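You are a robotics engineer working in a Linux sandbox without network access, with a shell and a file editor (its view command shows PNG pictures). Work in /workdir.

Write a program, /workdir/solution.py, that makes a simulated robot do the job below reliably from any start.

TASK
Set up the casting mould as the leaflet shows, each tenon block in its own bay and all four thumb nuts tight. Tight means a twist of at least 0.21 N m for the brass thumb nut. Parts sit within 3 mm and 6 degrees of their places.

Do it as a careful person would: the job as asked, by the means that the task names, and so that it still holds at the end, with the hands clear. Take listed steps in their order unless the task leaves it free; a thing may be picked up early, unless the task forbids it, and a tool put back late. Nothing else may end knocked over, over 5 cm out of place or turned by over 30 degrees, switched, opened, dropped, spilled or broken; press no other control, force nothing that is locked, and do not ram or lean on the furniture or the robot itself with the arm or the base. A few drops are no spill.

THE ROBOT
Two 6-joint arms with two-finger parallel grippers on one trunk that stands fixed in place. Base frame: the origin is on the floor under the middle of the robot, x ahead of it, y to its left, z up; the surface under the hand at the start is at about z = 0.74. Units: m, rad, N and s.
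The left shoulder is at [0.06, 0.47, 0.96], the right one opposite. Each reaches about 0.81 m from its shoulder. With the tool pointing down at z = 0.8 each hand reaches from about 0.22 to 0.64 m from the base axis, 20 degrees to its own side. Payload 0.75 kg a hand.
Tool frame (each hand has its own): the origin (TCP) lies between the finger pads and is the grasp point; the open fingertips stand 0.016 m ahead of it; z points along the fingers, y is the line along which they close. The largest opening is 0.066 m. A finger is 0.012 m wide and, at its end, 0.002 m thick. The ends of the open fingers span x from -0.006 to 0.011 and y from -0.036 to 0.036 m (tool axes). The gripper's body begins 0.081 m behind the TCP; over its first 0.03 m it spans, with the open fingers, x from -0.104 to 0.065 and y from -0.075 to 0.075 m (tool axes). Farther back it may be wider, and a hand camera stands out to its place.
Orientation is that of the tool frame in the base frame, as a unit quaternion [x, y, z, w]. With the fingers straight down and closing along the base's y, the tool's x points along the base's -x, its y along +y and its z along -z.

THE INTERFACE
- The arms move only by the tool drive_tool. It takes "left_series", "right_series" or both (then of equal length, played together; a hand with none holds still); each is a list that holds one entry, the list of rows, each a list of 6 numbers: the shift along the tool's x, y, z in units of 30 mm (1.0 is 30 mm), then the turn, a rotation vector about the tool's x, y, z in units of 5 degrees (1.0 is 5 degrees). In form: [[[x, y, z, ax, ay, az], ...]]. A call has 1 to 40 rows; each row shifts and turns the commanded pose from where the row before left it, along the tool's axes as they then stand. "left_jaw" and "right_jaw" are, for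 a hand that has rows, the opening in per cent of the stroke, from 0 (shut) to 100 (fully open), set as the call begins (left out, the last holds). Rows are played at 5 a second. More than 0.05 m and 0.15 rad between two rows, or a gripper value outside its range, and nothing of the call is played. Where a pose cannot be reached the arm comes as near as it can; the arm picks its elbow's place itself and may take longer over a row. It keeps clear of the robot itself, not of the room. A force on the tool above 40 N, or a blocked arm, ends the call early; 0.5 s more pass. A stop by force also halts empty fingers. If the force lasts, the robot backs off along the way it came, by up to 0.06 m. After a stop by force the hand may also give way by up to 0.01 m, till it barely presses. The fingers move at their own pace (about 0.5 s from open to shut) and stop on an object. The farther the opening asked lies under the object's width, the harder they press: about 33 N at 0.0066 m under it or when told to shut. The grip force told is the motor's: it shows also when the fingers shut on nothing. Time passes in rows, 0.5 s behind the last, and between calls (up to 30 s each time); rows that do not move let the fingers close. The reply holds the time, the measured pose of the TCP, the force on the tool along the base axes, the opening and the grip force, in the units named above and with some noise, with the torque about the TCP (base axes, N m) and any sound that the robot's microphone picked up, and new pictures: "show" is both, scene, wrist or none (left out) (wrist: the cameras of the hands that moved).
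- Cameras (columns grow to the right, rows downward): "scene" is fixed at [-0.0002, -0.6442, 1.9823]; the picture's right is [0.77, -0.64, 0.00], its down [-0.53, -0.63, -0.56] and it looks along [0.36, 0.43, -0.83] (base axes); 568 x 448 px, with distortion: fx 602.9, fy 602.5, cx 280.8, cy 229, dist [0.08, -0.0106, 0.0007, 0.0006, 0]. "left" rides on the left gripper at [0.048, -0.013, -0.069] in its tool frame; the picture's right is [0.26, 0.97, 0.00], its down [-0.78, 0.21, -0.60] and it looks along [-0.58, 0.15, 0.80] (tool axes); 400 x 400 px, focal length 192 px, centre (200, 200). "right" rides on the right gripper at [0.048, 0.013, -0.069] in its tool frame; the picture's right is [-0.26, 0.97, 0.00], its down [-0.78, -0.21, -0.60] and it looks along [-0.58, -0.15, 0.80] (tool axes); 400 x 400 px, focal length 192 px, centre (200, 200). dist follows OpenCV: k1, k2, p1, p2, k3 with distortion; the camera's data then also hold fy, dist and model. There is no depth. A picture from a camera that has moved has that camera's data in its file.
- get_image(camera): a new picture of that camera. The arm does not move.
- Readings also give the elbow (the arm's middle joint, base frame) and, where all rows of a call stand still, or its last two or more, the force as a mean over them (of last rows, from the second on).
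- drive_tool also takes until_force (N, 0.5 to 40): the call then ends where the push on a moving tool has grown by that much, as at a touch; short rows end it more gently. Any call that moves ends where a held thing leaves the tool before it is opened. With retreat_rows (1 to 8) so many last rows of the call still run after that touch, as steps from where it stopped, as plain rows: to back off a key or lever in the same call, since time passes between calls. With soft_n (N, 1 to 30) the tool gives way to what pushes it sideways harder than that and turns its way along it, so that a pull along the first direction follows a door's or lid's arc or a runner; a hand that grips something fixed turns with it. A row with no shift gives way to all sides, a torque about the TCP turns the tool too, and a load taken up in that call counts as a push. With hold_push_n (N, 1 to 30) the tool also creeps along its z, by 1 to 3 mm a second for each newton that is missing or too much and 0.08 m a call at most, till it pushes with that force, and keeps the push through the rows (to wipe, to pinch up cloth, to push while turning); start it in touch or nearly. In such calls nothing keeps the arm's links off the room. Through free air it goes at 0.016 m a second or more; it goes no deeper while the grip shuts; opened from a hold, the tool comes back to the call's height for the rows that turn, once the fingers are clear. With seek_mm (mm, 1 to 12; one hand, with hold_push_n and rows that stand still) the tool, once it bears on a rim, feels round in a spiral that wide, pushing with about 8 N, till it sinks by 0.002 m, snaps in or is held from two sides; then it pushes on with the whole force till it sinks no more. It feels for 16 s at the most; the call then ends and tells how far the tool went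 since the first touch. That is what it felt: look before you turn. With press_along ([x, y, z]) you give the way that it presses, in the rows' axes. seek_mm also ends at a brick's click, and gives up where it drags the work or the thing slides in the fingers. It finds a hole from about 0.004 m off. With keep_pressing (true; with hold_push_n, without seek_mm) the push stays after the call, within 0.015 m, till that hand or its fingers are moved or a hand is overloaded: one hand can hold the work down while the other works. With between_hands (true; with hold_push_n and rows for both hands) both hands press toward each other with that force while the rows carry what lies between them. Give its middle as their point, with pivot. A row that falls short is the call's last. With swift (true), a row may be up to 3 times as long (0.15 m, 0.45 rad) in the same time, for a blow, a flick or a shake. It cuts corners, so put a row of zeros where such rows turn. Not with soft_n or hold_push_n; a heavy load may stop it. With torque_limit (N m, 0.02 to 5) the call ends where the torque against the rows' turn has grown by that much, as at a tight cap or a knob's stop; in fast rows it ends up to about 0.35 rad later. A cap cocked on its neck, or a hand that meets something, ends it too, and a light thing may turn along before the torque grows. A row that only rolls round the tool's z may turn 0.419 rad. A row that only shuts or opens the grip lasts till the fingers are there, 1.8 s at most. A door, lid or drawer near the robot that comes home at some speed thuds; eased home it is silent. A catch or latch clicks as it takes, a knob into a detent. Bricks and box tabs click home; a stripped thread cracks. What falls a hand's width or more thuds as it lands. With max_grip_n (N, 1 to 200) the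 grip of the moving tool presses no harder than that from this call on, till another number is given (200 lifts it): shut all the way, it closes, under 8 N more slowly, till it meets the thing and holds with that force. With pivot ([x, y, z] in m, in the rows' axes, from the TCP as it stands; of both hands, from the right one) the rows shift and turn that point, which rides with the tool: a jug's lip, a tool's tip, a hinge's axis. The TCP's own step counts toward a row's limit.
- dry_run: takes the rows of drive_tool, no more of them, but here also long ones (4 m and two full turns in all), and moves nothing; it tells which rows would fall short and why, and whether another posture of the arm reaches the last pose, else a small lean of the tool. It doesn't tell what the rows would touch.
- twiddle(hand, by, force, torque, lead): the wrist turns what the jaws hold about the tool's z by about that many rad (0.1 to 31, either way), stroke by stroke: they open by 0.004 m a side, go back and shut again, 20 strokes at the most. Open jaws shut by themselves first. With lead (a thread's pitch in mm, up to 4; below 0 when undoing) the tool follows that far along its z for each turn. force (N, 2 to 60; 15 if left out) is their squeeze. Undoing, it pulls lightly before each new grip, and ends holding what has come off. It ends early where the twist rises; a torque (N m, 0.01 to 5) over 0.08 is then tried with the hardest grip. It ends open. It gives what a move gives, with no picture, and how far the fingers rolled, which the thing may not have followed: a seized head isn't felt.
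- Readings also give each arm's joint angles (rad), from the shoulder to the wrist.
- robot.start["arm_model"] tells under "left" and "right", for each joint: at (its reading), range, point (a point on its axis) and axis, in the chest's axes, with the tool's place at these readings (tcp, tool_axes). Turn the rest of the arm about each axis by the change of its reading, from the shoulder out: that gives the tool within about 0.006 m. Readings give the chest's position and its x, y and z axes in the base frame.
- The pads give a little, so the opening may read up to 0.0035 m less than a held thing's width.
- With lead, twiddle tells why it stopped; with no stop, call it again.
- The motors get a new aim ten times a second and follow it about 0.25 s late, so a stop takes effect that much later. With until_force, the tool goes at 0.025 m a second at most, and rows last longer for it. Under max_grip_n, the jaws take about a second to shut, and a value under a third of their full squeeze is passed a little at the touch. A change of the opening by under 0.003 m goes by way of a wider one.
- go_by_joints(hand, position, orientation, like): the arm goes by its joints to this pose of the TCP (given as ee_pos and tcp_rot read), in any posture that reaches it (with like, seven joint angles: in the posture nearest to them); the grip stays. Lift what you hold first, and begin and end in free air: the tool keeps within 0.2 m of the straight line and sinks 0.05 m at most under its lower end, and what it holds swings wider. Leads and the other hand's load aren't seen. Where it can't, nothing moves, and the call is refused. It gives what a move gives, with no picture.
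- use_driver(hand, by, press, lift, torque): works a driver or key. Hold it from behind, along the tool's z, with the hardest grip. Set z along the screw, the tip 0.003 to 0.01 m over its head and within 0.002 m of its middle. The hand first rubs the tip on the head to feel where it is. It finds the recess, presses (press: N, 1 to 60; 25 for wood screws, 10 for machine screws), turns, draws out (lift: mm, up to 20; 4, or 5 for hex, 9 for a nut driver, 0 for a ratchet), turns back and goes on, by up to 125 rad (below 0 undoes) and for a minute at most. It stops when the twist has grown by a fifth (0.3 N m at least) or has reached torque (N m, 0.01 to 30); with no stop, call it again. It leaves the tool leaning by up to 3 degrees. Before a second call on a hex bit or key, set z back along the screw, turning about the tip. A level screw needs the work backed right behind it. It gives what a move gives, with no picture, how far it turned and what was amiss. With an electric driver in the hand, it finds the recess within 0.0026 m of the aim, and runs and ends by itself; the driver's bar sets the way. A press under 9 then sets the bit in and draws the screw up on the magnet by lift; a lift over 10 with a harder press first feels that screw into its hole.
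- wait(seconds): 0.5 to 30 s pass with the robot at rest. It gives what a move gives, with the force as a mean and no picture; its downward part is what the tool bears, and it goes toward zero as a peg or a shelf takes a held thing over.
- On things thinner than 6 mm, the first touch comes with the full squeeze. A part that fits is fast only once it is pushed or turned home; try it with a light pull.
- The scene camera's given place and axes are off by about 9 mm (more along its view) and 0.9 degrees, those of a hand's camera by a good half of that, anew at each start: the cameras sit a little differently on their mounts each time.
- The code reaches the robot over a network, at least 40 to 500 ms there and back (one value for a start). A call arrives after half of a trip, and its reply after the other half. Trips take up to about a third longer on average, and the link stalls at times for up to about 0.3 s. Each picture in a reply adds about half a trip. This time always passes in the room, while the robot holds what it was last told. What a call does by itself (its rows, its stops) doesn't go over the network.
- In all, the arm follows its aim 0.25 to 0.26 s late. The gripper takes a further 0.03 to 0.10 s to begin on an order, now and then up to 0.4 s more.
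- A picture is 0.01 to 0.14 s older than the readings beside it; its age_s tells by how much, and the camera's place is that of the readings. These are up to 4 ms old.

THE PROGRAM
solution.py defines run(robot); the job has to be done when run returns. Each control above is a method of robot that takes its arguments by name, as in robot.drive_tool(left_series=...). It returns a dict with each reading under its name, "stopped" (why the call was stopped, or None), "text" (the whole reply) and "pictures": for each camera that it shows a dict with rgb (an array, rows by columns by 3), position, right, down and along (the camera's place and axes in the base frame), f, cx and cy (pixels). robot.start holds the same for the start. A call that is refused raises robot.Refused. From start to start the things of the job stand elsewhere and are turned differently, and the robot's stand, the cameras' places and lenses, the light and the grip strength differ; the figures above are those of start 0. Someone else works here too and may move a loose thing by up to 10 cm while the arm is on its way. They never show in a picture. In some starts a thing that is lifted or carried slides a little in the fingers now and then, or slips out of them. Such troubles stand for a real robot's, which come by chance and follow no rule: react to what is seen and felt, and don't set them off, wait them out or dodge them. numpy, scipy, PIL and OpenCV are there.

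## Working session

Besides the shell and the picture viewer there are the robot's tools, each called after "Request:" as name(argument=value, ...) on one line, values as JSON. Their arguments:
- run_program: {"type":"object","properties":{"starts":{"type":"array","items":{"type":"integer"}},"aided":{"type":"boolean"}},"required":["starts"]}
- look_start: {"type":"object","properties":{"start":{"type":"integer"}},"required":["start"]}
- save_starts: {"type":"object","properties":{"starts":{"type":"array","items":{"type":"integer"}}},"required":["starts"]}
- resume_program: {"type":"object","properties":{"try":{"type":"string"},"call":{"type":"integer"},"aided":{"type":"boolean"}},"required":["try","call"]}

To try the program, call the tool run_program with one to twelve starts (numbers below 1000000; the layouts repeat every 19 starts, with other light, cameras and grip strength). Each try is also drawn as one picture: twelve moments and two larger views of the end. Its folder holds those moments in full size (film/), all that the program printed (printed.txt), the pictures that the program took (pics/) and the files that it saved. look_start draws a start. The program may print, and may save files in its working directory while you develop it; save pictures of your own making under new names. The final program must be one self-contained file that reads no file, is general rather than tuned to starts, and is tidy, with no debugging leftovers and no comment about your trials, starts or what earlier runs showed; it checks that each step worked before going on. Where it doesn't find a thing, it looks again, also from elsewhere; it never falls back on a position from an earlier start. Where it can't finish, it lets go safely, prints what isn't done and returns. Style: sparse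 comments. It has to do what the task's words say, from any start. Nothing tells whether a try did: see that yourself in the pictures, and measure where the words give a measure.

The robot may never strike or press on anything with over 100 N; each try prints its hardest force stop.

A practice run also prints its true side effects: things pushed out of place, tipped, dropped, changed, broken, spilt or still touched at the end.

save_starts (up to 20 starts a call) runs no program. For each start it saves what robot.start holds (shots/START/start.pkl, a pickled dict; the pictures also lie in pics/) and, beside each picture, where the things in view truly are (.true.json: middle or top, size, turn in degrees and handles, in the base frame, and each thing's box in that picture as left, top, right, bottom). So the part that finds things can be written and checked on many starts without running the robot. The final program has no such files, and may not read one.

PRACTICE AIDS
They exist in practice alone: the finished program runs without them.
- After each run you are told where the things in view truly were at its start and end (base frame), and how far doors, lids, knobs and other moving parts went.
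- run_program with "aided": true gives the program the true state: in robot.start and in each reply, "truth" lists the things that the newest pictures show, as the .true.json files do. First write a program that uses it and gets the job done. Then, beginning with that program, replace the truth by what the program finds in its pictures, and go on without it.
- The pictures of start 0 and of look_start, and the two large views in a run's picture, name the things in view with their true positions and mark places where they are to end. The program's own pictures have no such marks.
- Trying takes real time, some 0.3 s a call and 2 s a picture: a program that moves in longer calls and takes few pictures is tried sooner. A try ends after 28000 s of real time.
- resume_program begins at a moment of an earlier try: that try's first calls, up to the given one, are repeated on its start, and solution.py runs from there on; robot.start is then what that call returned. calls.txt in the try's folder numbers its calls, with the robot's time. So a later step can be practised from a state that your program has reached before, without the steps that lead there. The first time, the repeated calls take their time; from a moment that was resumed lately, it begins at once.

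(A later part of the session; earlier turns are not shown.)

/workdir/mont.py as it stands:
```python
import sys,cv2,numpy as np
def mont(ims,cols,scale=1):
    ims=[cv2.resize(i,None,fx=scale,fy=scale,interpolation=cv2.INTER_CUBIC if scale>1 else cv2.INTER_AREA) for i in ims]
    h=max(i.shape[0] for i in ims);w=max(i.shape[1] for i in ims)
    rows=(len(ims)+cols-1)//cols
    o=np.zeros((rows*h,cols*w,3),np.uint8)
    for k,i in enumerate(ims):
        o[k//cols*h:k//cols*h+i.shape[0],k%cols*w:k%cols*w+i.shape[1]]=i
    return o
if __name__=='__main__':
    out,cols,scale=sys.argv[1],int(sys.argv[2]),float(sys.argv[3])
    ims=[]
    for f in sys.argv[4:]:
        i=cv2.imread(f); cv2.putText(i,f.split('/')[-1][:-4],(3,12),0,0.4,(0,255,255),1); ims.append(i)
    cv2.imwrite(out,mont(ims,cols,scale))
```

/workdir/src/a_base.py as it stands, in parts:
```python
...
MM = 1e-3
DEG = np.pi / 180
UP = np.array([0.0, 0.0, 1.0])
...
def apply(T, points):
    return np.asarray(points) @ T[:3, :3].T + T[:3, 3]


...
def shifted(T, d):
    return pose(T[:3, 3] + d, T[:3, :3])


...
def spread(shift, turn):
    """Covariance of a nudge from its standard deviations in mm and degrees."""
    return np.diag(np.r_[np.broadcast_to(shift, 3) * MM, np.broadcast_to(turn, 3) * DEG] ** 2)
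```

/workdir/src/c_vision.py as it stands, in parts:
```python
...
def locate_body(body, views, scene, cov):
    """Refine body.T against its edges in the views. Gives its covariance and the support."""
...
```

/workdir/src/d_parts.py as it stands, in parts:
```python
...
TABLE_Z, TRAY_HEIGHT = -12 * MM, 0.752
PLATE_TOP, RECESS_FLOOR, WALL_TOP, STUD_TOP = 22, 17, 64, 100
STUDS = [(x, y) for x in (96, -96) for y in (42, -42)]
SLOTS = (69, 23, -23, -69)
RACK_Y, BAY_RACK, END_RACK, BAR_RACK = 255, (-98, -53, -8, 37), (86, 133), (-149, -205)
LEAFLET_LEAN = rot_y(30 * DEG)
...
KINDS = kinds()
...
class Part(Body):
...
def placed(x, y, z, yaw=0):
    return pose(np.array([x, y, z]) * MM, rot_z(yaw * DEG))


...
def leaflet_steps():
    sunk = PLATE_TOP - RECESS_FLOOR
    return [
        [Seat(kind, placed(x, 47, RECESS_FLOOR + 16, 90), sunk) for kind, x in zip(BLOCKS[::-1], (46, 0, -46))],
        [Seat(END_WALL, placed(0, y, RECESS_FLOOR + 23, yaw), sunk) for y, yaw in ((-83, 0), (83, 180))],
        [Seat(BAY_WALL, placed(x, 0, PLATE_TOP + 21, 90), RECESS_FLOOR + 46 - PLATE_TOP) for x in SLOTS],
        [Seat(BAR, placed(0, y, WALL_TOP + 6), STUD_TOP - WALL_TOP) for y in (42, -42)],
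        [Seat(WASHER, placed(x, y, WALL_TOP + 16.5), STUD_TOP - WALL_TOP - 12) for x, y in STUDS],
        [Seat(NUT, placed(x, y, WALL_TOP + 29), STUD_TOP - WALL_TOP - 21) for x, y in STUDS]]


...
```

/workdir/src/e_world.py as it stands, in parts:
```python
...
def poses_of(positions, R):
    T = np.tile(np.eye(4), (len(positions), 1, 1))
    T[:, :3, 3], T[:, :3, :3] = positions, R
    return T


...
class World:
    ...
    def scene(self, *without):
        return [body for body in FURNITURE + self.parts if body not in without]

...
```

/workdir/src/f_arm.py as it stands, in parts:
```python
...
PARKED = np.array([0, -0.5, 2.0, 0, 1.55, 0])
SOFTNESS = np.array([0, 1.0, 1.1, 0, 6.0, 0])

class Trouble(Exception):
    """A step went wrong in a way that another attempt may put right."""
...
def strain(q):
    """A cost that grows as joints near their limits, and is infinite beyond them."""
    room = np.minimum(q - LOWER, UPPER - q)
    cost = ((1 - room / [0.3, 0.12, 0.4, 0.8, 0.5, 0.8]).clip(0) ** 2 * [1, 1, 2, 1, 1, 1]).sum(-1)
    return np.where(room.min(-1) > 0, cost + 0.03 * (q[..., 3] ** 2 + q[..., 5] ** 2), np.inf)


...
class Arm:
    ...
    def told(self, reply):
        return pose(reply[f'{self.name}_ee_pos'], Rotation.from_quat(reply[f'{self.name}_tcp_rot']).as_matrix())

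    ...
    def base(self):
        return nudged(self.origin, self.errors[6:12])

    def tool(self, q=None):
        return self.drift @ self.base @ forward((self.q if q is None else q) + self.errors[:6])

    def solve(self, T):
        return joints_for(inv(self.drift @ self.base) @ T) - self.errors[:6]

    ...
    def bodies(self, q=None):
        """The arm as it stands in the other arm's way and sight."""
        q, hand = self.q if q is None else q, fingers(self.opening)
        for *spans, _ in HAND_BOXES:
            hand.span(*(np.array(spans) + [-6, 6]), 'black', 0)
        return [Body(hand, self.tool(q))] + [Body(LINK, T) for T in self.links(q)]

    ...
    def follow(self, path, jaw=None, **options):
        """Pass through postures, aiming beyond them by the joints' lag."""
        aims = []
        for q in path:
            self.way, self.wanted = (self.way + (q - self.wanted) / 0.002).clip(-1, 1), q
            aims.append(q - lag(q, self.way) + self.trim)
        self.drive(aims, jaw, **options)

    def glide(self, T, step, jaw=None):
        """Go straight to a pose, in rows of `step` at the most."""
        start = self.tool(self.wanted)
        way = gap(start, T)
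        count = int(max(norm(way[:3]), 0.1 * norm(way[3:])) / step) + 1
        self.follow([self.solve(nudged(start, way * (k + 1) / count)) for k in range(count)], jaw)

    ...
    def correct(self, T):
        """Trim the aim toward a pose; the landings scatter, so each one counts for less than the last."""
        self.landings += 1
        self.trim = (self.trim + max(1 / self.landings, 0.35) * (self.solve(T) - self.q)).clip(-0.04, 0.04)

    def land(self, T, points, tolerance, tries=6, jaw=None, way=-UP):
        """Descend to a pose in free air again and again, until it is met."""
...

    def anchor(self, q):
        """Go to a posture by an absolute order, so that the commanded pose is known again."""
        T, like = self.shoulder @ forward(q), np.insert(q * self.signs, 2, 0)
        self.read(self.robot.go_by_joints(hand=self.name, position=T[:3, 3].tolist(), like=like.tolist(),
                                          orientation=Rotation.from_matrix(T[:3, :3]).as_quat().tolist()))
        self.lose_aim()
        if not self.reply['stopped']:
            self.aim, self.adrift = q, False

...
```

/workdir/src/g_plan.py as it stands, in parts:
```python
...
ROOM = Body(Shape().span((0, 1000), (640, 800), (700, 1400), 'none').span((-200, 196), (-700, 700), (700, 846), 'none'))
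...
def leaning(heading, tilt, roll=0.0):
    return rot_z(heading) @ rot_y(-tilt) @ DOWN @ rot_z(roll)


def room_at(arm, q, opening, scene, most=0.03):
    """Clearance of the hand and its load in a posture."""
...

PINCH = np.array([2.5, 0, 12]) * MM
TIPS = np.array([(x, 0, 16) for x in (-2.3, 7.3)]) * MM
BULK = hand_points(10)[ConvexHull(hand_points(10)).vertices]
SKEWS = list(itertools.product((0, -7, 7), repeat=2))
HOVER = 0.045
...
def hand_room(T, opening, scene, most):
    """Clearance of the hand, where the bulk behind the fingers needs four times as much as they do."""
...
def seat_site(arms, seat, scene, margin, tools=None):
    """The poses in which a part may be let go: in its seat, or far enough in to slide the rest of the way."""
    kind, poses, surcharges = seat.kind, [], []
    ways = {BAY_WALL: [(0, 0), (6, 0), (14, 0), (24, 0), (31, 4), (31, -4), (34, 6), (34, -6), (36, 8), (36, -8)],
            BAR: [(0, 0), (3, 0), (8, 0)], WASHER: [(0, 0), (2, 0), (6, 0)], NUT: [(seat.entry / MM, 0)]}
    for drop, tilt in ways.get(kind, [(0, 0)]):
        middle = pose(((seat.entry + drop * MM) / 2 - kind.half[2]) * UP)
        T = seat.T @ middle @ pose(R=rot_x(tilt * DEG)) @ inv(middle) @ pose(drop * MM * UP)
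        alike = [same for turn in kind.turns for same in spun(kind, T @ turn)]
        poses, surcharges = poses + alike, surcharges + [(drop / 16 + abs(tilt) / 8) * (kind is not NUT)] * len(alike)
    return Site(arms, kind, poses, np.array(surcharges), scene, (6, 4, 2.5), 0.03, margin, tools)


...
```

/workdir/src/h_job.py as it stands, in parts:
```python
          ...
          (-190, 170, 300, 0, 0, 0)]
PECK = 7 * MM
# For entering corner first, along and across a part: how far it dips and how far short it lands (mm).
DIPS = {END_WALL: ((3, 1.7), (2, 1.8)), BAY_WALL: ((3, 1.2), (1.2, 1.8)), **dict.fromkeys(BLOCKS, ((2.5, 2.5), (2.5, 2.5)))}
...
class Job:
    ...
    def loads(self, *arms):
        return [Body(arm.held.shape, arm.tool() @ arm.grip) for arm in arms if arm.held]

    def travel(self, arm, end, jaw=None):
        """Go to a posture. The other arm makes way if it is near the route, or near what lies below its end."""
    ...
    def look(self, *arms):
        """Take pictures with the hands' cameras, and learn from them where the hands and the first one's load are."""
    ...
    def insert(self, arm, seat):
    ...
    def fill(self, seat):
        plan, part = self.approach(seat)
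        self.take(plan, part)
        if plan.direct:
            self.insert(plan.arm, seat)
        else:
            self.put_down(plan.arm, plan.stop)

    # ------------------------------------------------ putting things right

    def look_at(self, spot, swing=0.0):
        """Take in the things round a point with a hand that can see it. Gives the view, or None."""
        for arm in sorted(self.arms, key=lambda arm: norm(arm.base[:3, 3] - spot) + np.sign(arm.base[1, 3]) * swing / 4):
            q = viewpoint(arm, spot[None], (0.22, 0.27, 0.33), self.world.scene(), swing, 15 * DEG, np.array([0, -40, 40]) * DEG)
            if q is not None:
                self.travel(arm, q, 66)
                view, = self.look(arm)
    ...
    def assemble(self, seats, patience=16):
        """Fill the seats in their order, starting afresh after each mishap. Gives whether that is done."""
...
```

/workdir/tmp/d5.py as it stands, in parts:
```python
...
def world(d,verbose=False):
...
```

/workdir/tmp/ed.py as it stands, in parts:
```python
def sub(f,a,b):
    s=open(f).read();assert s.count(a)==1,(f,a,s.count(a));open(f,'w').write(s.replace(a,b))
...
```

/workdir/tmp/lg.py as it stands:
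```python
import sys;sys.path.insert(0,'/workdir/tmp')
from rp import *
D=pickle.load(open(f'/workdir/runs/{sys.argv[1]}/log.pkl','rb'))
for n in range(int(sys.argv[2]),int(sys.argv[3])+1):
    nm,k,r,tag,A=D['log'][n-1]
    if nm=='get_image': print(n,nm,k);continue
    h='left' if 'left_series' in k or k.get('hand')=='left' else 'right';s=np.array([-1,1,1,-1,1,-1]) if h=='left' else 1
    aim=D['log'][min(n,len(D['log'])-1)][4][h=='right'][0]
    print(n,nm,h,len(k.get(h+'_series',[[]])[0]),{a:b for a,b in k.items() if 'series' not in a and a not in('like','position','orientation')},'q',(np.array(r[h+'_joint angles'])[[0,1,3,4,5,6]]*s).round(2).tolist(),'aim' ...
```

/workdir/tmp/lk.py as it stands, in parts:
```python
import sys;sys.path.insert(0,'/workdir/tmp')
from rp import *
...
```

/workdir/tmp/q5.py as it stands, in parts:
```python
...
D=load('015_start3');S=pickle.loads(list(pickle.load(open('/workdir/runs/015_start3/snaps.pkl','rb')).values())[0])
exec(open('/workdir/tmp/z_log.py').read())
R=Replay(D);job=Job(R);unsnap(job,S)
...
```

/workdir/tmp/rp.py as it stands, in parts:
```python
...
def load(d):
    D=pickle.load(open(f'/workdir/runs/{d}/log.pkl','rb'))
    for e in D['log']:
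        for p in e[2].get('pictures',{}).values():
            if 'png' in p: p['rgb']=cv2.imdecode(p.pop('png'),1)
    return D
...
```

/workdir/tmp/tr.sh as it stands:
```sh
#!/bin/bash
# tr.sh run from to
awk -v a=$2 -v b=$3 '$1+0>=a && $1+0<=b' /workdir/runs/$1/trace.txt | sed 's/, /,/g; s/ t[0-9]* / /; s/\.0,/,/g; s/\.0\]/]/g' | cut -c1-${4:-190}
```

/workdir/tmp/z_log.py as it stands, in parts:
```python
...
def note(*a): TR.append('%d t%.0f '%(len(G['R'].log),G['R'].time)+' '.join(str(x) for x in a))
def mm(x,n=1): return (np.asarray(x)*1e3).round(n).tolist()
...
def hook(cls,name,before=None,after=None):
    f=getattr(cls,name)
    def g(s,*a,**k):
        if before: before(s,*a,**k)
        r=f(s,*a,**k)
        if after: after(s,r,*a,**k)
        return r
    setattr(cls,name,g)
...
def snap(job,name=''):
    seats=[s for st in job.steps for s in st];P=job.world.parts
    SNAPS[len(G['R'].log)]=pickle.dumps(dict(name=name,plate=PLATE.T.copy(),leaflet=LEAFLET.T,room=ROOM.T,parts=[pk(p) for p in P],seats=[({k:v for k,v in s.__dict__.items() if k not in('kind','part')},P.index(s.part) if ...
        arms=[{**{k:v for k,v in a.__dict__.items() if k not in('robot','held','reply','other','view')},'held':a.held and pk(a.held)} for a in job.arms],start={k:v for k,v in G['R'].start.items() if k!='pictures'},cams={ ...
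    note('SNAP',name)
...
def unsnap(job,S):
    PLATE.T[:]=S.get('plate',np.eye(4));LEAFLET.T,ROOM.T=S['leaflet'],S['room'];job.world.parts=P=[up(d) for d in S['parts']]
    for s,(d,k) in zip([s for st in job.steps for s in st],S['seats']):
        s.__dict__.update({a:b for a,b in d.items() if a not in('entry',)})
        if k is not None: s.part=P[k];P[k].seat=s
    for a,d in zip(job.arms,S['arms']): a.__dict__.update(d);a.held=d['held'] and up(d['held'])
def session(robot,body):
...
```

```bash
cd /workdir && cat > tmp/e.py <<'E'
import sys;sys.path.insert(0,'/workdir/tmp')
from ed import *
sub('src/d_parts.py',"PLATE_TOP, RECESS_FLOOR, WALL_TOP, STUD_TOP = 22, 17, 64, 100\n","PLATE_TOP, RECESS_FLOOR, WALL_TOP, STUD_TOP = 22, 17, 64, 100\n# Heights of a nut's middle where it rests on the start of the thread, and where it bears on its washer.\nNUT_START, NUT_DOWN = 100.3, WALL_TOP + 29\n")
sub('src/d_parts.py',"placed(x, y, WALL_TOP + 29), STUD_TOP - WALL_TOP - 21)","placed(x, y, NUT_START), STUD_TOP + 8 - NUT_START)")
sub('src/g_plan.py',"(2, 0), (6, 0)], NUT: [(seat.entry / MM, 0)]}","(2, 0), (6, 0)]}")
sub('src/g_plan.py',"[(drop / 16 + abs(tilt) / 8) * (kind is not NUT)] * len(alike)","[drop / 16 + abs(tilt) / 8] * len(alike)")
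open('src/g_plan.py','a').write('''

class Stroke:
    """The longest clockwise sweep that an arm can make round a nut, leaning its hand where the nut is far off."""

    STEP = 7.5 * DEG

    def __init__(self, arms, seat, scene):
        self.seat, options = seat, []
        for arm, lean in itertools.product(arms, np.arange(0, 61, 4) * DEG):
            outward = seat.T[:3, 3] - arm.base[:3, 3]
            attitudes = np.array([leaning(np.arctan2(outward[1], outward[0]) - k * self.STEP, lean) for k in range(-12, 13)])
            tools = self.tools(attitudes)
            q = arm.solve(tools)
            fine = [reached and hand_room(shifted(T, -0.008 * UP), 44, scene, 3 * MM) > 2.5 * MM
                    for reached, T in zip((strain(q) < 1.2) & (q[:, 2] > 0.68), tools)]
            for arc in (list(steps) for clear, steps in itertools.groupby(range(25), fine.__getitem__) if clear):
                options.append((len(arc) - 3 * lean - 2 * strain(q[arc]).mean(), arm, attitudes[arc], 12 - arc[0]))
        if not any(len(option[2]) > 4 for option in options):
            raise Trouble('no hand has room to turn the nut')
        _, self.arm, self.long, outward = max(options, key=lambda option: option[0])
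        last = min(max(outward, 5), len(self.long) - 1)
        self.short = self.long[max(last - 5, 0):last + 1]

    def tools(self, attitudes):
        return poses_of(self.seat.T[:3, 3] + 4 * MM * UP - attitudes @ PINCH, attitudes)
''')
sub('src/f_arm.py',"    def anchor(self, q):",'''    def twist(self):
        """The torque that is read about the vertical through the point between the fingertips."""
        lever = self.told(self.reply)[:3, :3] @ PINCH
        return self.reply[f'{self.name}_torque'][2] - np.cross(lever, self.reply[f'{self.name}_wrist_force'])[2]

    def anchor(self, q):''')
sub('src/g_plan.py',"PINCH = np.array([2.5, 0, 12]) * MM\nTIPS = np.array([(x, 0, 16) for x in (-2.3, 7.3)]) * MM\n","")
sub('src/f_arm.py',"SOFTNESS = np","PINCH = np.array([2.5, 0, 12]) * MM\nTIPS = np.array([(x, 0, 16) for x in (-2.3, 7.3)]) * MM\nSOFTNESS = np")
sub('src/h_job.py',"    # ------------------------------------------------ putting things right",'''    # ------------------------------------------------ turning the nuts

    def gauge(self, arm, seat):
        """Look how far a nut has come down its stud. Gives the gap that is left above its washer."""
        part, views = seat.part, self.look(arm)
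        if locate_body(part, views, self.world.scene(), spread((0.3, 0.3, 1.5), 0.2))[1] < 0.25:
            raise Trouble('the nut does not show on its stud')
        seat.place[2, 3] = part.T[2, 3]
        return seat.place[2, 3] - NUT_DOWN * MM

    def straddle(self, stroke, attitudes):
        """Bring the open fingers down on both sides of a nut."""
        arm = stroke.arm
        self.travel(arm, arm.solve(shifted(stroke.tools(attitudes)[0], 0.035 * UP)), 42)
        other = self.other(arm)
        if min(room_at(arm, q, 42, other.bodies()) for q in arm.solve(stroke.tools(attitudes))) < 0.025:
            self.travel(other, PARKED)
        self.gauge(arm, stroke.seat)
        arm.land(stroke.tools(attitudes)[0], TIPS, 1.2 * MM, 4)

    def turn(self, stroke, attitudes, jaw):
        """Shut the fingers to `jaw` mm, sweep, open them and swing back. Gives the twist at the end of the sweep."""
        arm, tools = stroke.arm, stroke.tools(attitudes)
        bearing = [shifted(T, -min(0.5 * k, 2) * MM * UP) for k, T in enumerate(tools)]
        arm.follow([arm.wanted] * 2 + list(arm.solve(np.array(bearing))), jaw)
        twist = arm.twist()
        arm.follow([arm.wanted] + list(arm.solve(tools[::-1])), 42)
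        arm.landings = 2
        arm.correct(tools[0])
        return twist

    def run_down(self, seat):
        """Spin a nut down till it nearly bears; any farther would lever up the other end of its bar."""
        stroke = Stroke(self.arms, seat, self.world.scene(seat.part))
        arm, stalls = stroke.arm, 0
        self.straddle(stroke, stroke.long)
        left = self.gauge(arm, seat) - 0.8 * MM
        while left > 0.2 * MM:
            steps = int(np.ceil(min(left, PITCH) / PITCH * 2 * np.pi / stroke.STEP))
            for done in range(0, steps, len(stroke.long) - 1):
                self.turn(stroke, stroke.long[:steps - done + 1], 26)
            before, left = left, self.gauge(arm, seat) - 0.8 * MM
            stalls = stalls + 1 if before - left < 0.3 * min(before, PITCH) else 0
            if stalls > 2:
                raise Trouble('the nut does not run down its stud')
        arm.glide(shifted(arm.tool(arm.wanted), HOVER * UP), 7 * MM)

    def tighten(self, seat):
        """Turn a nut in short sweeps with the full grip, till the twist is well over that of an empty sweep."""
        stroke = Stroke(self.arms, seat, self.world.scene(seat.part))
        arm, twists = stroke.arm, []
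        self.straddle(stroke, stroke.short)
        idle = np.mean([self.turn(stroke, stroke.short, 42) for _ in range(2)])
        while len(twists) < 24 and sum(twist > TIGHT + 0.07 for twist in twists) < 2:
            self.gauge(arm, seat)
            twists.append(self.turn(stroke, stroke.short, 0) - idle)
        arm.glide(shifted(arm.tool(arm.wanted), HOVER * UP), 7 * MM)
        return twists[-1]

    # ------------------------------------------------ putting things right''')
sub('src/h_job.py',"PECK = 7 * MM\n","PECK, PITCH, TIGHT = 7 * MM, 1.25 * MM, 0.21\n")
open('tmp/z_log.py','a').write('''
def _tw(a,r):
    x=a.reply;n=a.name;G['tw']='tw%.2f Mz%.2f F%s w%.1f g%.0f'%(r,x[n+'_torque'][2],np.round(x[n+'_wrist_force']).astype(int).tolist(),a.opening,x[n+'_grip_force']);G['tp']=apply(a.tool(),PINCH)
    G['tw']+=' '.join(l for l in x['text'].split('\\n') if not l.startswith(('left','right','time','chest')))
hook(Arm,'twist',after=_tw)
def _turn(j,r,st,att,jaw):
    spot=st.seat.T[:3,3]+4*MM*UP;note('  turn',len(att)-1,jaw,G['tw'],'end',mm(G['tp']-spot),'back',mm(apply(st.arm.tool(),PINCH)-spot))
hook(Job,'turn',after=_turn)
hook(Job,'gauge',after=lambda j,r,a,s:note('  gap',mm(r,2),mm(s.part.T[:2,3]-s.T[:2,3])))
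hook(Stroke,'__init__',after=lambda s,r,*a:note('NUT',s.arm.name[0].upper(),'/%.0f'%np.degrees(np.arccos(min(1,-s.long[0][2,2]))),'arc%.0f'%((len(s.long)-1)*7.5)))
hook(Job,'run_down',lambda s,seat:snap(s,'run '+str(seat)))
hook(Job,'tighten',lambda s,seat:snap(s,'tighten '+str(seat)),lambda s,r,seat:note('NUT twist %.2f'%r))
''')
sub('tmp/z_log.py',"if a not in('entry',)})","if a not in('entry',) and (k is not None or s.kind is not NUT)})")
E
python3 tmp/e.py; cat > tmp/n3.py <<'E'
def body(job):
    nuts=job.steps[-1]
    for seat in (nuts[1],nuts[3]):
        job.assemble([seat],4)
        job.run_down(seat)
    for seat in (nuts[1],nuts[3])*2: job.tighten(seat)
    snap(job,'end')
def run(robot): session(robot,body)
E
./mk.sh tmp/z_log.py tmp/r.py tmp/n3.py
```

```text
(no output)
```

Request:
resume_program(try="021_start1", call=613)

```text
start 1: the program ran to its end; ended at 1266 s after 81 calls; force stops 2, the hardest at 40 N; side effects: none; picture: runs/025_start1/film.png
truly, at the start (base frame, m): red tenon block middle [0.307, -0.15, 0.756], turned -5.0 degrees; green tenon block middle [0.391, -0.24, 0.768], turned 58.0 degrees; blue tenon block middle [0.521, -0.268, 0.768], turned -22.0 degrees; yellow end wall middle [0.581, 0.277, 0.775], turned -90.0 degrees; yellow end wall middle [0.628, 0.277, 0.775], turned -90.0 degrees; white bay wall middle [0.397, 0.277, 0.773], turned -90.0 degrees; white bay wall middle [0.442, 0.277, 0.773], turned -90.0 degrees; white bay wall middle [0.487, 0.277, 0.773], turned -90.0 degrees; white bay wall middle [0.532, 0.277, 0.773], turned -90.0 degrees; aluminium clamp bar middle [0.51, -0.127, 0.768], turned -90.0 degrees; aluminium clamp bar middle [0.51, -0.183, 0.768], turned -90.0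 degrees; thick red washer middle [0.409, -0.327, 0.756], turned -58.0 degrees; thick red washer middle [0.497, -0.409, 0.744], turned 18.0 degrees; thick red washer middle [0.466, -0.333, 0.756], turned 65.0 degrees; thick red washer middle [0.425, -0.438, 0.744], turned -112.0 degrees; brass thumb nut middle [0.343, -0.377, 0.748], turned -104.0 degrees
truly, at the end (base frame, m): red tenon block middle [0.449, 0.068, 0.785], turned 90.0 degrees; green tenon block middle [0.494, 0.068, 0.785], turned -90.0 degrees; blue tenon block middle [0.54, 0.068, 0.785], turned 90.0 degrees; yellow end wall middle [0.494, -0.061, 0.792], turned 180.0 degrees; yellow end wall middle [0.494, 0.105, 0.792], turned 0.0 degrees; white bay wall middle [0.425, 0.021, 0.795], turned -90.0 degrees; white bay wall middle [0.563, 0.021, 0.795], turned 90.0 degrees; white bay wall middle [0.471, 0.021, 0.795], turned -90.0 degrees; white bay wall middle [0.517, 0.021, 0.795], turned -90.0 degrees; aluminium clamp bar middle [0.494, 0.064, 0.822], turned -90.0 degrees; aluminium clamp bar middle [0.493, -0.019, 0.822], turned -90.0 degrees; thick red washer middle [0.398, 0.064, 0.832], turned 53.0 degrees; thick red washer middle [0.59, -0.02, 0.832], turned 112.0 degrees; thick red washer middle [0.59, 0.063, 0.832], turned 30.0 degrees; thick red washer middle [0.398, -0.019, 0.832], turned -57.0 degrees; brass thumb nut middle [0.343, -0.377, 0.748], turned -104.0 degrees
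EXC AttributeError("'NoneType' object has no attribute 'T'")
seated 15 troubles 2 cpu 15
```

```bash
cd /workdir; tmp/tr.sh 025_start1 0 600 150 | sed 's/look#.* pl/pl/' | awk '/ pl \[/&&!/held/{p=$3;next}{print $0,(/gap/?p:"")}'
```

```text
0 SNAP thumb nut at (96,-42) mm on the plate 
0 plan thumb nut [155,-423,-4] tilt0 right c0.9 lean35 [0,-0,2] direct 
2  confirm True fit0.64 [-0.3,-0.2,-0.3][0.1,0.1,-0] 
5  land [1.5,1.6,1] 
9  pl [-0.6,-0.3,0.2] held[0.55,0.55,0.55][0.57,0.57,0.57] [0.2,-0.1,0.1][0,0.2,-0] at [150.9,-424.2,35.8] w28.8 
9  taken [0.3,-0.1,-1.6][-0.2,0.1,-0.3] 
9 insert thumb nut at (96,-42) mm on the plate 
11  watch 2 [32,146,239] 
13  pl [-0.4,0.9,0.5] held[0.56,0.56,0.56][0.53,0.53,0.53] [0.4,-0.1,-0.1][-0,-0.3,0] at [90.9,-37.1,125.6] w28.4 
13   sunk [-17.6,-17.6,-17.6,-17.6] 
16  land [1.7,2.8,1.1] 
17   peck 1 [-0.8,-1.1,-3.5][0.1,-0.4,0] 
19  pl [-0.5,0.8,0.3] held[0.55,0.55,0.55][0.53,0.53,0.53] [-0,-0,-0.1][-0,0.1,0] at [95.2,-41.3,105] w28.3 
19   sunk [3.1,3,3,3] 
22  pl [-0.5,0.9,0.4] held[0.56,0.56,0.56][0.53,0.53,0.53] [0.1,0,-0.1][0,0.1,-0] at [94.6,-40.3,114.8] w28.3 
23  land [1.2] 
24 TROUBLE the right arm stopped: stopped in row 10 (right hand): the force on the tool passed its limit at 40 N (the readings are from after the stop 
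24 PRINT thumb nut at (96,-42) mm on the plate: the right arm stopped: stopped in row 10 (right hand): the force on the tool passed its limit at 40 N  
24 recover 
26  pl [-1.2,-0.3,-0.1] held[0.6,0.6,0.6][0.56,0.56,0.56] [-0.3,-0.1,0.4][-0,-0.2,0] at [96.8,-41.5,135] w28.3 
26 put down 
30  pl [1.7,0.6,0.3] held[0.62,0.63,0.63][0.65,0.65,0.65] [1.8,0.1,1.5][-0.1,-0.6,0] at [-190.8,38.7,16] w28.3 
31  land [2] 
40  SEATED blue tenon block at (46,47) mm on the plate [0.36,0.39][0.51,0.54]  
40  SEATED green tenon block at (0,47) mm on the plate [0.35,0.39][0.43,0.46]  
40  SEATED red tenon block at (-46,47) mm on the plate [0.29,0.34][0.37,0.41]  
40  SEATED end wall at (0,-83) mm on the plate [0.55,0.55][0.64,0.64]  
40  SEATED end wall at (0,83) mm on the plate [0.43,0.44][0.51,0.52]  
40  SEATED bay wall at (69,-0) mm on the plate [0.79,0.81][0.8,0.82]  
40  SEATED bay wall at (24,-0) mm on the plate [0.72,0.72][0.74,0.75]  
40  SEATED bay wall at (-23,-0) mm on the plate [0.76,0.78][0.81,0.83]  
40  SEATED bay wall at (-69,-0) mm on the plate [0.78,0.79][0.81,0.82]  
40  SEATED clamp bar at (0,42) mm on the plate [0.52,0.52][0.56,0.55]  
40  SEATED clamp bar at (0,-42) mm on the plate [0.57,0.57][0.6,0.6]  
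40  SEATED washer at (96,42) mm on the plate [0.55,0.61][0.85,0.9]  
40  SEATED washer at (96,-42) mm on the plate [0.56,0.61][0.88,0.93]  
40  SEATED washer at (-96,42) mm on the plate [0.63,0.65][0.97,0.99]  
40  SEATED washer at (-96,-42) mm on the plate [0.63,0.65][0.95,0.97]  
40 SNAP thumb nut at (96,-42) mm on the plate 
40 plan thumb nut [-184,41,-4] tilt0 right c0.9 lean35 [-0,-0,2] direct 
42  confirm True fit0.71 [0.9,0.5,-0.1][0,0.1,0] 
43  land [1.1] 
47  pl [0.1,-1.3,-0.5] held[0.63,0.63,0.64][0.65,0.65,0.65] [-0.3,-0.2,-1.2][-0,-0.2,0] at [-184,39,35.5] w29.0 
47  taken [0.9,-0.2,-1.8][-0.1,-0.5,-0] 
47 insert thumb nut at (96,-42) mm on the plate 
49  watch 2 [31,143,243] 
51  pl [-0.8,0.3,0.1] held[0.55,0.55,0.56][0.52,0.52,0.53] [0.6,0.1,-0.4][0.1,0.3,-0.1] at [100.2,-44.3,128.9] w2 
51   sunk [-20.9,-20.9,-20.9,-20.9] 
54  land [2.9,2.6,1.2] 
55   peck 1 [-0.7,-0.6,-1.5][0.7,-0.5,-0.2] 
57  pl [-1.3,-0,-0.2] held[0.55,0.55,0.56][0.53,0.53,0.54] [-0.2,-0.1,0.4][-0.1,-0.2,0.1] at [94.2,-42.8,106.5] w29. 
57   sunk [1.7,1.5,1.5,1.4] 
60  pl [-0.9,0.2,0.2] held[0.55,0.55,0.55][0.52,0.52,0.52] [0.1,0.1,-0.2][0,-0,-0] at [94.2,-39.3,120.4] w29.0 
62  land [2,1.2] 
63 TROUBLE the right arm stopped: stopped in row 11 (right hand): the force on the tool passed its limit at 40 N (the readings are from after the stop 
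63 PRINT thumb nut at (96,-42) mm on the plate: the right arm stopped: stopped in row 11 (right hand): the force on the tool passed its limit at 40 N  
63 recover 
65  pl [-1.3,-0.3,-0.1] held[0.59,0.61,0.62][0.58,0.6,0.6] [-0.4,-0.1,0.3][-0,-2.6,0] at [95.6,-42.3,134.7] w28.7 
65 put down 
69  pl [-0.8,-0.9,-0.1] held[0.63,0.65,0.65][0.66,0.68,0.68] [0.2,-0,-0.1][-0.1,0.2,0] at [-189.9,37.4,16] w28.7 
70  land [1.2] 
79  SEATED blue tenon block at (46,47) mm on the plate [0.33,0.38][0.5,0.54]  
79  SEATED green tenon block at (0,47) mm on the plate [0.35,0.39][0.44,0.47]  
79  SEATED red tenon block at (-46,47) mm on the plate [0.33,0.38][0.39,0.44]  
79  SEATED end wall at (0,-83) mm on the plate [0.54,0.54][0.63,0.63]  
79  SEATED end wall at (0,83) mm on the plate [0.41,0.41][0.5,0.5]  
79  SEATED bay wall at (69,-0) mm on the plate [0.8,0.82][0.82,0.84]  
79  SEATED bay wall at (24,-0) mm on the plate [0.74,0.74][0.76,0.76]  
79  SEATED bay wall at (-23,-0) mm on the plate [0.77,0.78][0.82,0.83]  
79  SEATED bay wall at (-69,-0) mm on the plate [0.78,0.78][0.81,0.82]  
79  SEATED clamp bar at (0,42) mm on the plate [0.53,0.53][0.56,0.56]  
79  SEATED clamp bar at (0,-42) mm on the plate [0.59,0.59][0.62,0.62]  
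79  SEATED washer at (96,42) mm on the plate [0.56,0.59][0.86,0.88]  
79  SEATED washer at (96,-42) mm on the plate [0.57,0.62][0.89,0.95]  
79  SEATED washer at (-96,42) mm on the plate [0.63,0.63][0.96,0.96]  
79  SEATED washer at (-96,-42) mm on the plate [0.64,0.65][0.94,0.96]  
79 SNAP run thumb nut at (96,-42) mm on the plate 
79 NUT R /48 arc75 
81 ast): 
  File "solution.py",line 2380,in session 
    try: body(job) 
         ~~~~^^^^^ 
  File "solution.py",line 2403,in body 
    job.run_down(seat) 
    ~~~~~~~~~~~~^^^^^^ 
  File "solution.py",line 2324,in g 
    r=f(s,*a,**k) 
  File "solution.py",line 2194,in run_down 
    self.straddle(stroke,stroke.long) 
    ~~~~~~~~~~~~~^^^^^^^^^^^^^^^^^^^^^ 
  File "solution.py",line 2176,in straddle 
    self.gauge(arm,stroke.seat) 
    ~~~~~~~~~~^^^^^^^^^^^^^^^^^^ 
  File "solution.py",line 2324,in g 
    r=f(s,*a,**k) 
  File "solution.py",line 2164,in gauge 
    if locate_body(part,views,self.world.scene(),spread((0.3,0.3,1.5),0.2))[1] < 0.25: 
       ~~~~~~~~~~~^^^^^^^^^^^^^^^^^^^^^^^^^^^^^^^^^^^^^^^^^^^^^^^^^^^^^^^^^^^^^^^ 
  File "solution.py",line 483,in locate_body 
    start,now = body.T.copy(),cov 
                 ^^^^^^ 
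AttributeError: 'NoneType' object has no attribute 'T' 
 
```

```bash
cd /workdir && export OPENBLAS_NUM_THREADS=1; cat tmp/rp.py | head -30; cat dev.py; cat > tmp/sn.py <<'E'
import sys;sys.path.insert(0,'/workdir/tmp')
from rp import *
def restore_job(run,call=None):
    S=pickle.load(open(f'/workdir/runs/{run}/snaps.pkl','rb'));S=pickle.loads(S[call or max(S)])
    class R: start={**S['start'],'pictures':S['cams']}
    job=Job(R);PLATE.T[:]=S.get('plate',np.eye(4));LEAFLET.T,ROOM.T=S['leaflet'],S['room']
    def up(d):
        p=Part(KINDS[d['kind']],d['T']);p.__dict__.update({k:v for k,v in d.items() if k!='kind'});return p
    job.world.parts=P=[up(d) for d in S['parts']]
    for s,(d,k) in zip(job.seats,S['seats']):
        if k is not None: s.place=d['place'];s.part=P[k];P[k].seat=s
    for a,d in zip(job.arms,S['arms']): a.__dict__.update(d);a.held=d['held'] and up(d['held'])
    return job
E
cat > tmp/s1.py <<'E'
from sn import *
for run in ('021_start1','021_start4','021_start2'):
    job=restore_job(run);job.world.parts=[Part(s.kind,s.T) for s in job.seats]
    for s,p in zip(job.seats,job.world.parts): s.part=p
    print(run,[a.base[:3,3].round(3) for a in job.arms])
    for seat in job.steps[-1]:
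        scene=job.world.scene(seat.part)
        for arm in job.arms:
            out=[]
            for lean in np.array([0,20,40,48,56,60,64,68,72,76])*DEG:
                o=seat.T[:3,3]-arm.base[:3,3]
                A=np.array([leaning(np.arctan2(o[1],o[0])-k*5*DEG,lean) for k in range(-18,19)]);T=poses_of(seat.T[:3,3]+4*MM*UP-A@PINCH,A);q=arm.solve(T)
                room=np.array([hand_room(shifted(t,-0.008*UP),44,scene,3*MM)>2.5*MM for t in T]);ok=np.isfinite(strain(q))
                out.append('%d:%d/%d/%d'%(round(lean/DEG),*(5*(ok&room&(q[:,2]>m)).sum() for m in (.68,.85)),5*(ok&(q[:,2]>.68)).sum()))
            if any(not x.endswith('0/0/0') for x in out): print(seat.place[:2,3]*1e3,arm.name[0],*out)
E
cd tmp && python3 s1.py
```

```text
import sys;sys.path.insert(0,'/workdir/tmp')
from c4 import *
def load(d):
    D=pickle.load(open(f'/workdir/runs/{d}/log.pkl','rb'))
    for e in D['log']:
        for p in e[2].get('pictures',{}).values():
            if 'png' in p: p['rgb']=cv2.imdecode(p.pop('png'),1)
    return D
class Replay:
    class Refused(Exception): pass
    def __init__(s,D): s.log=D['log'];s.start=D['start'];s.i=0
    def __getattr__(s,n):
        def f(**k):
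            e=s.log[s.i];s.i+=1
            assert e[0]==n,(s.i,e[0],n)
            return e[2]
        return f
def unpack(d):
    v=Sight(dict(rgb=cv2.imdecode(d['png'],1),f=d['focus'][0],fy=d['focus'][1],cx=d['centre'][0]+.5,cy=d['centre'][1]+.5,dist=d['dist'],right=[1,0,0],down=[0,1,0],along=[0,0,1],position=[0,0,0]))
    v.T=d['T'];v.q=d['q'];v.opening=d['opening'];v.hand=[Body(fingers(d['opening']),d['hand'][0])] if d['hand'] else []
    if d.get('other') is not None:
        h=fingers(d['other'])
        for *sp,_ in HAND_BOXES: h.span(*(np.array(sp)+[-6,6]),'black',0)
        v.hand+=[Body(h,d['hand'][1]),Body(LINK,d['hand'][2]),Body(LINK,d['hand'][3])]
    return v
import glob,pickle,json,time,sys
for _f in sorted(glob.glob('/workdir/src/[a-z]_*.py')): exec(compile(open(_f).read(),_f,'exec'))
from mont import mont
np.set_printoptions(suppress=True,linewidth=200,precision=3)
def draw(view,bodies,scene,scale=2,gamma=.75,crop=None):
    im=(255*(view.rgb[:,:,::-1]/255)**gamma).astype(np.uint8)
    im=cv2.resize(im,None,fx=scale,fy=scale,interpolation=cv2.INTER_CUBIC)
    e=Edges(view,bodies,scene,4).search(3)
    fit=(e.score*np.exp(-.5*(e.offset/.8)**2)).max(1) if len(e.pixel) else []
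    for p,f in zip(e.pixel,fit):
        cv2.circle(im,tuple(np.round(((p+.5)*scale-.5)*8).astype(int)),8,(0,255,0) if f>.25 else (255,0,255),-1,cv2.LINE_AA,3)
    if crop is not None: x,y,w,h=crop;im=im[int(y*scale):int((y+h)*scale),int(x*scale):int((x+w)*scale)]
    return im
021_start1 [array([-0.436,  0.446,  0.21 ]), array([-0.439, -0.492,  0.209])]
[96. 42.] l 0:0/0/0 20:0/0/0 40:95/75/95 48:105/95/105 56:90/80/90 60:55/50/100 64:65/60/110 68:45/40/105 72:45/40/100 76:40/35/100
[96. 42.] r 0:0/0/0 20:0/0/0 40:0/0/0 48:0/0/0 56:0/0/25 60:0/0/40 64:0/0/30 68:0/0/40 72:0/0/40 76:0/0/50
[ 96. -42.] l 0:0/0/0 20:0/0/0 40:0/0/0 48:20/5/55 56:25/20/50 60:0/0/60 64:0/0/60 68:0/0/75 72:0/0/80 76:0/0/75
[ 96. -42.] r 0:0/0/0 20:0/0/0 40:55/35/55 48:75/65/75 56:80/60/80 60:40/35/70 64:45/40/80 68:40/35/90 72:35/30/85 76:35/35/80
[-96.  42.] l 0:185/185/185 20:185/185/185 40:170/170/170 48:155/155/160 56:165/165/175 60:160/160/170 64:155/155/165 68:140/140/160 72:130/130/155 76:125/125/150
[-96.  42.] r 0:0/0/0 20:75/35/75 40:100/90/125 48:45/40/120 56:45/40/115 60:45/40/130 64:45/40/125 68:45/40/120 72:45/40/120 76:45/40/115
[-96. -42.] l 0:0/0/0 20:145/125/145 40:130/120/155 48:55/50/130 56:55/50/140 60:55/50/150 64:55/50/140 68:55/50/140 72:55/50/135 76:55/50/130
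[-96. -42.] r 0:185/0/185 20:185/175/185 40:185/175/185 48:155/150/160 56:170/160/170 60:165/155/165 64:160/150/160 68:145/140/155 72:145/140/155 76:130/125/145
021_start4 [array([-0.474,  0.447,  0.211]), array([-0.491, -0.492,  0.21 ])]
[96. 42.] l 0:0/0/0 20:0/0/0 40:55/35/55 48:75/65/75 56:60/50/60 60:35/30/70 64:35/30/70 68:35/30/90 72:35/30/90 76:30/25/80
[ 96. -42.] l 0:0/0/0 20:0/0/0 40:0/0/0 48:0/0/0 56:10/0/35 60:0/0/30 64:0/0/30 68:0/0/30 72:0/0/50 76:0/0/60
[ 96. -42.] r 0:0/0/0 20:0/0/0 40:0/0/0 48:15/0/15 56:55/35/55 60:25/20/40 64:30/20/50 68:20/15/50 72:25/15/70 76:20/10/70
[-96.  42.] l 0:185/185/185 20:185/185/185 40:165/155/165 48:150/145/160 56:170/165/180 60:160/155/170 64:160/155/170 68:140/140/150 72:140/140/150 76:130/130/145
[-96.  42.] r 0:0/0/0 20:0/0/0 40:70/65/95 48:35/30/105 56:40/35/100 60:40/35/100 64:40/35/110 68:40/35/110 72:40/40/100 76:35/35/100
[-96. -42.] l 0:0/0/0 20:105/75/105 40:110/100/135 48:55/50/120 56:55/50/120 60:55/50/140 64:50/45/130 68:55/50/130 72:55/50/130 76:50/45/120
[-96. -42.] r 0:0/0/0 20:145/125/145 40:155/145/155 48:140/130/140 56:150/140/150 60:150/140/150 64:140/130/140 68:140/130/140 72:135/125/135 76:130/120/130
021_start2 [array([-0.437,  0.339,  0.209]), array([-0.439, -0.596,  0.211])]
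[96. 42.] l 0:0/0/0 20:125/95/125 40:145/135/145 48:110/105/120 56:120/115/130 60:70/70/140 64:65/65/130 68:55/55/130 72:50/45/130 76:50/45/120
[ 96. -42.] l 0:0/0/0 20:0/0/0 40:95/90/105 48:55/50/110 56:50/45/100 60:5/0/110 64:0/0/120 68:0/0/110 72:0/0/110 76:0/0/110
[ 96. -42.] r 0:0/0/0 20:0/0/0 40:0/0/0 48:0/0/0 56:0/0/0 60:0/0/0 64:10/0/10 68:10/0/20 72:15/0/30 76:15/5/40
[-96.  42.] l 0:185/185/185 20:185/185/185 40:160/160/160 48:165/165/180 56:155/155/170 60:140/140/160 64:140/140/160 68:130/130/150 72:115/115/140 76:105/105/130
[-96.  42.] r 0:0/0/0 20:0/0/0 40:0/0/0 48:0/0/45 56:5/0/60 60:10/0/60 64:10/5/60 68:10/5/70 72:15/10/80 76:15/10/75
[-96. -42.] l 0:185/185/185 20:185/185/185 40:135/135/160 48:80/80/160 56:80/80/170 60:80/80/170 64:75/75/165 68:75/75/160 72:75/75/150 76:75/75/150
[-96. -42.] r 0:0/0/0 20:0/0/0 40:115/95/115 48:115/105/115 56:110/100/110 60:120/110/120 64:120/110/120 68:110/100/110 72:110/100/110 76:105/95/105
```

```bash
cd /workdir && tmp/tr.sh 021_start4 47 66 190; tmp/tr.sh 021_start4 118 190 190 | grep -v SEATED; echo; tmp/tr.sh 021_start1 154 170 190; echo; tmp/tr.sh 021_start6 119 128; python3 tmp/lg.py 021_start6 122 126;  python3 tmp/lg.py 021_start6 325 329
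```

```text
47 SNAP blue tenon block at (46,47) mm on the plate
47 plan blue tenon block [-183,-118,4] tilt0 left c0.5 lean30 [0,0,0] direct
50  look#3 cam [0.48] dr [0.7] pl [1.1,-0.4,-0]
50  confirm True fit0.41 [1.8,-0.1,0.1][-0,0,-0.6]
54  land [3.9,3.1,3.7,0.7]
59  look#4 cam [0.44] dr [0.4] pl [1.1,-0.4,-0] held[0.47,0.47,0.47][0.93,0.93,0.93] [0.5,0.6,-2.6][0.1,0.4,-0.1] at [-183.2,-112.3,43] w44.0
59  taken [-0.6,0.6,-3.9][0.1,0.2,-0.1]
59 insert blue tenon block at (46,47) mm on the plate
61  look#5 cam [0.66] dr [0.5] pl [0.2,-0,-0.4] held[0.4,0.4,0.41][0.79,0.79,0.8] [-0.4,-0.1,-0.9][0.1,0.8,-0.2] at [49.8,49.1,60.3] w44.0
61   sunk [-22.4,-21.9,-22.7,-22.1]
61 TROUBLE the blue tenon block cannot be put in as it is held
61 PRINT blue tenon block at (46,47) mm on the plate: the blue tenon block cannot be put in as it is held
61 recover
62  look#6 cam [0.68] dr [0.2] pl [0,-0,-0.3] held[0.38,0.38,0.39][0.77,0.77,0.78] [-0.1,-0,-0.2][-0,-0.1,-0.1] at [49.5,49.8,60.4] w44.0
62 put down
64  look#7 cam [0.43] dr [0.5] pl [0,-0,-0.3] held[0.45,0.46,0.46][0.91,0.92,0.92] [1.7,0.1,2.3][-0.2,-2,0.5] at [-187.6,-122.9,24.7] w44.0
66  land [4.7,2.4]
118 SNAP green tenon block at (0,47) mm on the plate
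118 plan green tenon block [-184,-120,4] tilt0 left c0.3 lean20 [-0,0,7] direct
121  look#20 cam [0.51] dr [0.4] pl [-0.5,1.2,0.4]
121  confirm True fit0.32 [-0,2.1,0][-0.1,0,-0.5]
124  land [5.9,4.1,0.7]
128  look#21 cam [0.54] dr [0.4] pl [-0.5,1.1,0.4] held[0.41,0.41,0.42][0.77,0.76,0.77] [-1.6,0.4,-0.8][-0.1,-0.3,0] at [-181.7,-121.2,52.7] w30.6
128  taken [-3.1,0.4,-2.5][-0.1,-0.5,0]
128 insert green tenon block at (0,47) mm on the plate
130  look#22 cam [0.51] dr [0.6] pl [-1.3,0.1,0.7] held[0.27,0.28,0.29][0.75,0.76,0.77] [0,-0.2,-1.7][-0,0.6,0.1] at [0.2,51.9,61.2] w30.6
130   sunk [-23,-23,-23.5,-23.4]
130 TROUBLE the green tenon block cannot be put in as it is held
130 PRINT green tenon block at (0,47) mm on the plate: the green tenon block cannot be put in as it is held
130 recover
132  look#23 cam [0.51] dr [0.6] pl [-1.3,-0,0.7] held[0.38,0.38,0.39][0.85,0.85,0.85] [-0.2,0,1.4][-0,0.9,-0] at [1.8,53.5,80.7] w30.6
132 put down
134  look#24 cam [0.46] dr [0.3] pl [-1.3,-0,0.7] held[0.31,0.34,0.34][0.62,0.65,0.66] [0.9,0.2,1.3][0,-0.8,0.1] at [-189.3,-116.6,21.9] w30.6
136  land [2.2,2.3]
142  look#25 cam [0.58] dr [0.4] pl [-1,0.3,0.6]
145  look#26 cam [0.63] dr [0.3] pl [-1,0.8,0.4]
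145 SNAP green tenon block at (0,47) mm on the plate
145 plan green tenon block [-185,-122,4] tilt0 left c0.3 lean20 [-0,-0,7] direct
148  look#27 cam [0.53] dr [0.4] pl [-0.6,1.2,0.4]
148  confirm True fit0.29 [0.8,1.4,0.1][-0.1,-0,-0.6]
152  land [3.1,4.4,1.8,1]
157  look#28 cam [0.56] dr [0.4] pl [-0.6,1,0.4] held[0.39,0.38,0.39][0.73,0.72,0.73] [-2.7,0.4,-1.8][0.1,-0.3,0.3] at [-181.7,-123.8,54.8] w31.0
157  taken [-2.1,0.4,-1.9][0.1,-0.2,0.3]
157 insert green tenon block at (0,47) mm on the plate
159  look#29 cam [0.51] dr [0.7] pl [-1.3,0.1,0.7] held[0.32,0.3,0.34][0.8,0.78,0.82] [0.1,-0,-1.4][-0,1,-0.1] at [2.2,54,63.6] w31.0
159   sunk [-25.3,-25.3,-25.9,-25.9]
161 TROUBLE the left arm stopped: stopped in row 4 (left hand): the force on the tool passed its limit at 40 N (the readings are from after the stop); the commanded pose is now the measured 
161 PRINT green tenon block at (0,47) mm on the plate: the left arm stopped: stopped in row 4 (left hand): the force on the tool passed its limit at 40 N (the readings are from after the sto
161 recover
163  look#30 cam [0.11] dr [0] pl [-1.3,0.1,0.7] held[0.44,0.39,0.45][0.76,0.7,0.77] [-0.2,-0.1,0.9][-0.1,0.7,0] at [16.6,47.3,116.5] w31.0
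163 put down
166  look#31 cam [0.48] dr [0.9] pl [-1.3,0.1,0.7] held[0.35,0.33,0.35][0.71,0.69,0.72] [0,0.3,0.4][-0.1,-1.9,0] at [-185.5,-119.2,25.9] w31.0
167  land [1.9]
173  look#32 cam [0.58] dr [0.4] pl [-1,0.7,0.6]
176  look#33 cam [0.64] dr [0.3] pl [-1,0.9,0.4]
176 SNAP green tenon block at (0,47) mm on the plate
176 plan green tenon block [-185,-123,4] tilt0 left c0.3 lean20 [-0,-0,7] direct
179  look#34 cam [0.53] dr [0.3] pl [-0.6,1.1,0.4]
179  confirm True fit0.35 [0.4,0.3,0][0,0.1,-1]
183  land [3.2,1.5,2.5,1]
188  look#35 cam [0.56] dr [0.5] pl [-0.6,1.3,0.4] held[0.4,0.4,0.41][0.74,0.74,0.74] [-0.1,0.4,-1.3][-0.1,-0.3,-0.1] at [-183.9,-124.7,51.9] w30.9
188  taken [-1.5,0.4,-4.6][-0.1,-0.4,-0.1]
188 insert green tenon block at (0,47) mm on the plate
190  look#36 cam [0.53] dr [0.7] pl [-1.2,0.3,0.7] held[0.32,0.33,0.33][0.8,0.81,0.82] [0,-0.1,-1.1][0.1,0.7,0.1] at [2.9,51.4,61.4] w30.9
190   sunk [-23.2,-23.2,-23.7,-23.7]
190 TROUBLE the green tenon block cannot be put in as it is held
190 PRINT green tenon block at (0,47) mm on the plate: the green tenon block cannot be put in as it is held
190 SNAP nuts

154  look#27 cam [0.53,0.54] dr [0.7,0.2] pl [-0.6,0,-0]
154  SEATED end wall at (0,-83) mm on the plate [0.57,0.57][0.65,0.65] 
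154 SNAP end wall at (0,83) mm on the plate
154 plan end wall [133,255,23] tilt0 left c0.6 lean20 [8,0,15] direct
156  look#29 cam [0.47] dr [0.3] pl [0.1,0.4,0.1]
156  confirm True fit0.49 [0,-0.2,0][-0,0,-0.1]
158  land [1.9,0.6]
163  look#30 cam [0.64] dr [0.4] pl [0.1,0.4,0.1] held[0.51,0.5,0.52][0.59,0.59,0.6] [-2,0.4,-0.8][0,0.1,0.1] at [133.9,256.9,66.7] w15.4
163  taken [-2.8,0.4,-3.3][0,0.4,0.1]
163 insert end wall at (0,83) mm on the plate
163 TROUBLE the end wall cannot be put in as it is held
163 PRINT end wall at (0,83) mm on the plate: the end wall cannot be put in as it is held
163 recover
164  look#31 cam [0.65] dr [0.4] pl [0.1,0.4,0.1] held[0.53,0.52,0.52][0.61,0.6,0.61] [-0,-0,0.1][-0,-0,0] at [133.9,256.8,67.1] w15.4
164 put down
167  look#32 cam [0.45] dr [0.1] pl [0.1,0.4,0.1] held[0.58,0.56,0.57][0.67,0.65,0.65] [-0,-0.1,-0.1][0.1,0.1,0.1] at [-184.4,-116.9,33.3] w15.4
169  land [2.1,1]

119 SNAP red tenon block at (-46,47) mm on the plate
119 plan red tenon block [-184,-120,4] tilt0 left c0.0 leannan [0,-0,0] direct
122  look#19 cam [0.57] dr [0.3] pl [1.5,0.4,0.2]
122  confirm True fit0.57 [-0.3,1.4,0.2][0.2,0,1]
124  land [5.6,1.2]
126 TROUBLE the fingers did not get down round the red tenon block
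126 PRINT red tenon block at (-46,47) mm on the plate: the fingers did not get down round the red tenon block
126 recover
122 get_image {'camera': 'left'}
123 drive_tool left 6 {'left_jaw': 95.45454545454545} q [-1.1, 1.02, 0.82, -0.02, 1.37, 0.48] aim [-1.1, 1.02, 0.8, -0.03, 1.37, 0.48] F [-5.9, 11.3, 2.9] w 0.0626 None | 
124 drive_tool left 6 {'left_jaw': 95.45454545454545} q [-1.1, 1.03, 0.79, -0.02, 1.38, 0.48] aim [-1.1, 1.02, 0.77, -0.03, 1.38, 0.48] F [-9.3, 18.7, 3.0] w 0.0626 None | 
125 drive_tool left 7 {} q [-1.1, 1.06, 0.79, -0.02, 1.33, 0.48] aim [-1.09, 1.06, 0.78, -0.03, 1.33, 0.48] F [0.6, -1.4, 4.9] w 0.0626 None | 
126 drive_tool left 2 {} q [-1.1, 1.07, 0.8, -0.02, 1.32, 0.48] aim [-1.09, 1.06, 0.78, -0.03, 1.33, 0.48] F [1.4, -2.2, 4.1] w 0.0626 None | 
325 drive_tool left 6 {'left_jaw': 54.54545454545454} q [-1.07, 1.15, 0.69, 0.65, 0.98, 1.82] aim [-1.07, 1.16, 0.66, 0.66, 0.98, 1.83] F [-4.1, 8.9, 4.8] w 0.0352 None | 
326 drive_tool left 6 {'left_jaw': 54.54545454545454} q [-1.07, 1.17, 0.67, 0.65, 0.98, 1.83] aim [-1.07, 1.17, 0.65, 0.66, 0.99, 1.83] F [-0.9, 1.8, 5.6] w 0.0352 None | 
327 drive_tool left 6 {'left_jaw': 54.54545454545454} q [-1.07, 1.16, 0.68, 0.65, 0.99, 1.83] aim [-1.07, 1.17, 0.65, 0.65, 0.99, 1.83] F [-7.8, 15.1, 7.2] w 0.0352 None | 
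328 drive_tool left 4 {} q [-1.08, 1.18, 0.67, 0.67, 0.97, 1.83] aim [-1.07, 1.2, 0.64, 0.67, 0.97, 1.82] F [-7.6, 11.5, 12.3] w 0.0352 None | 
329 drive_tool left 2 {} q [-1.08, 1.18, 0.66, 0.68, 0.96, 1.83] aim [-1.07, 1.21, 0.64, 0.67, 0.97, 1.81] F [-7.6, 11.6, 14.0] w 0.0351 None | 
```

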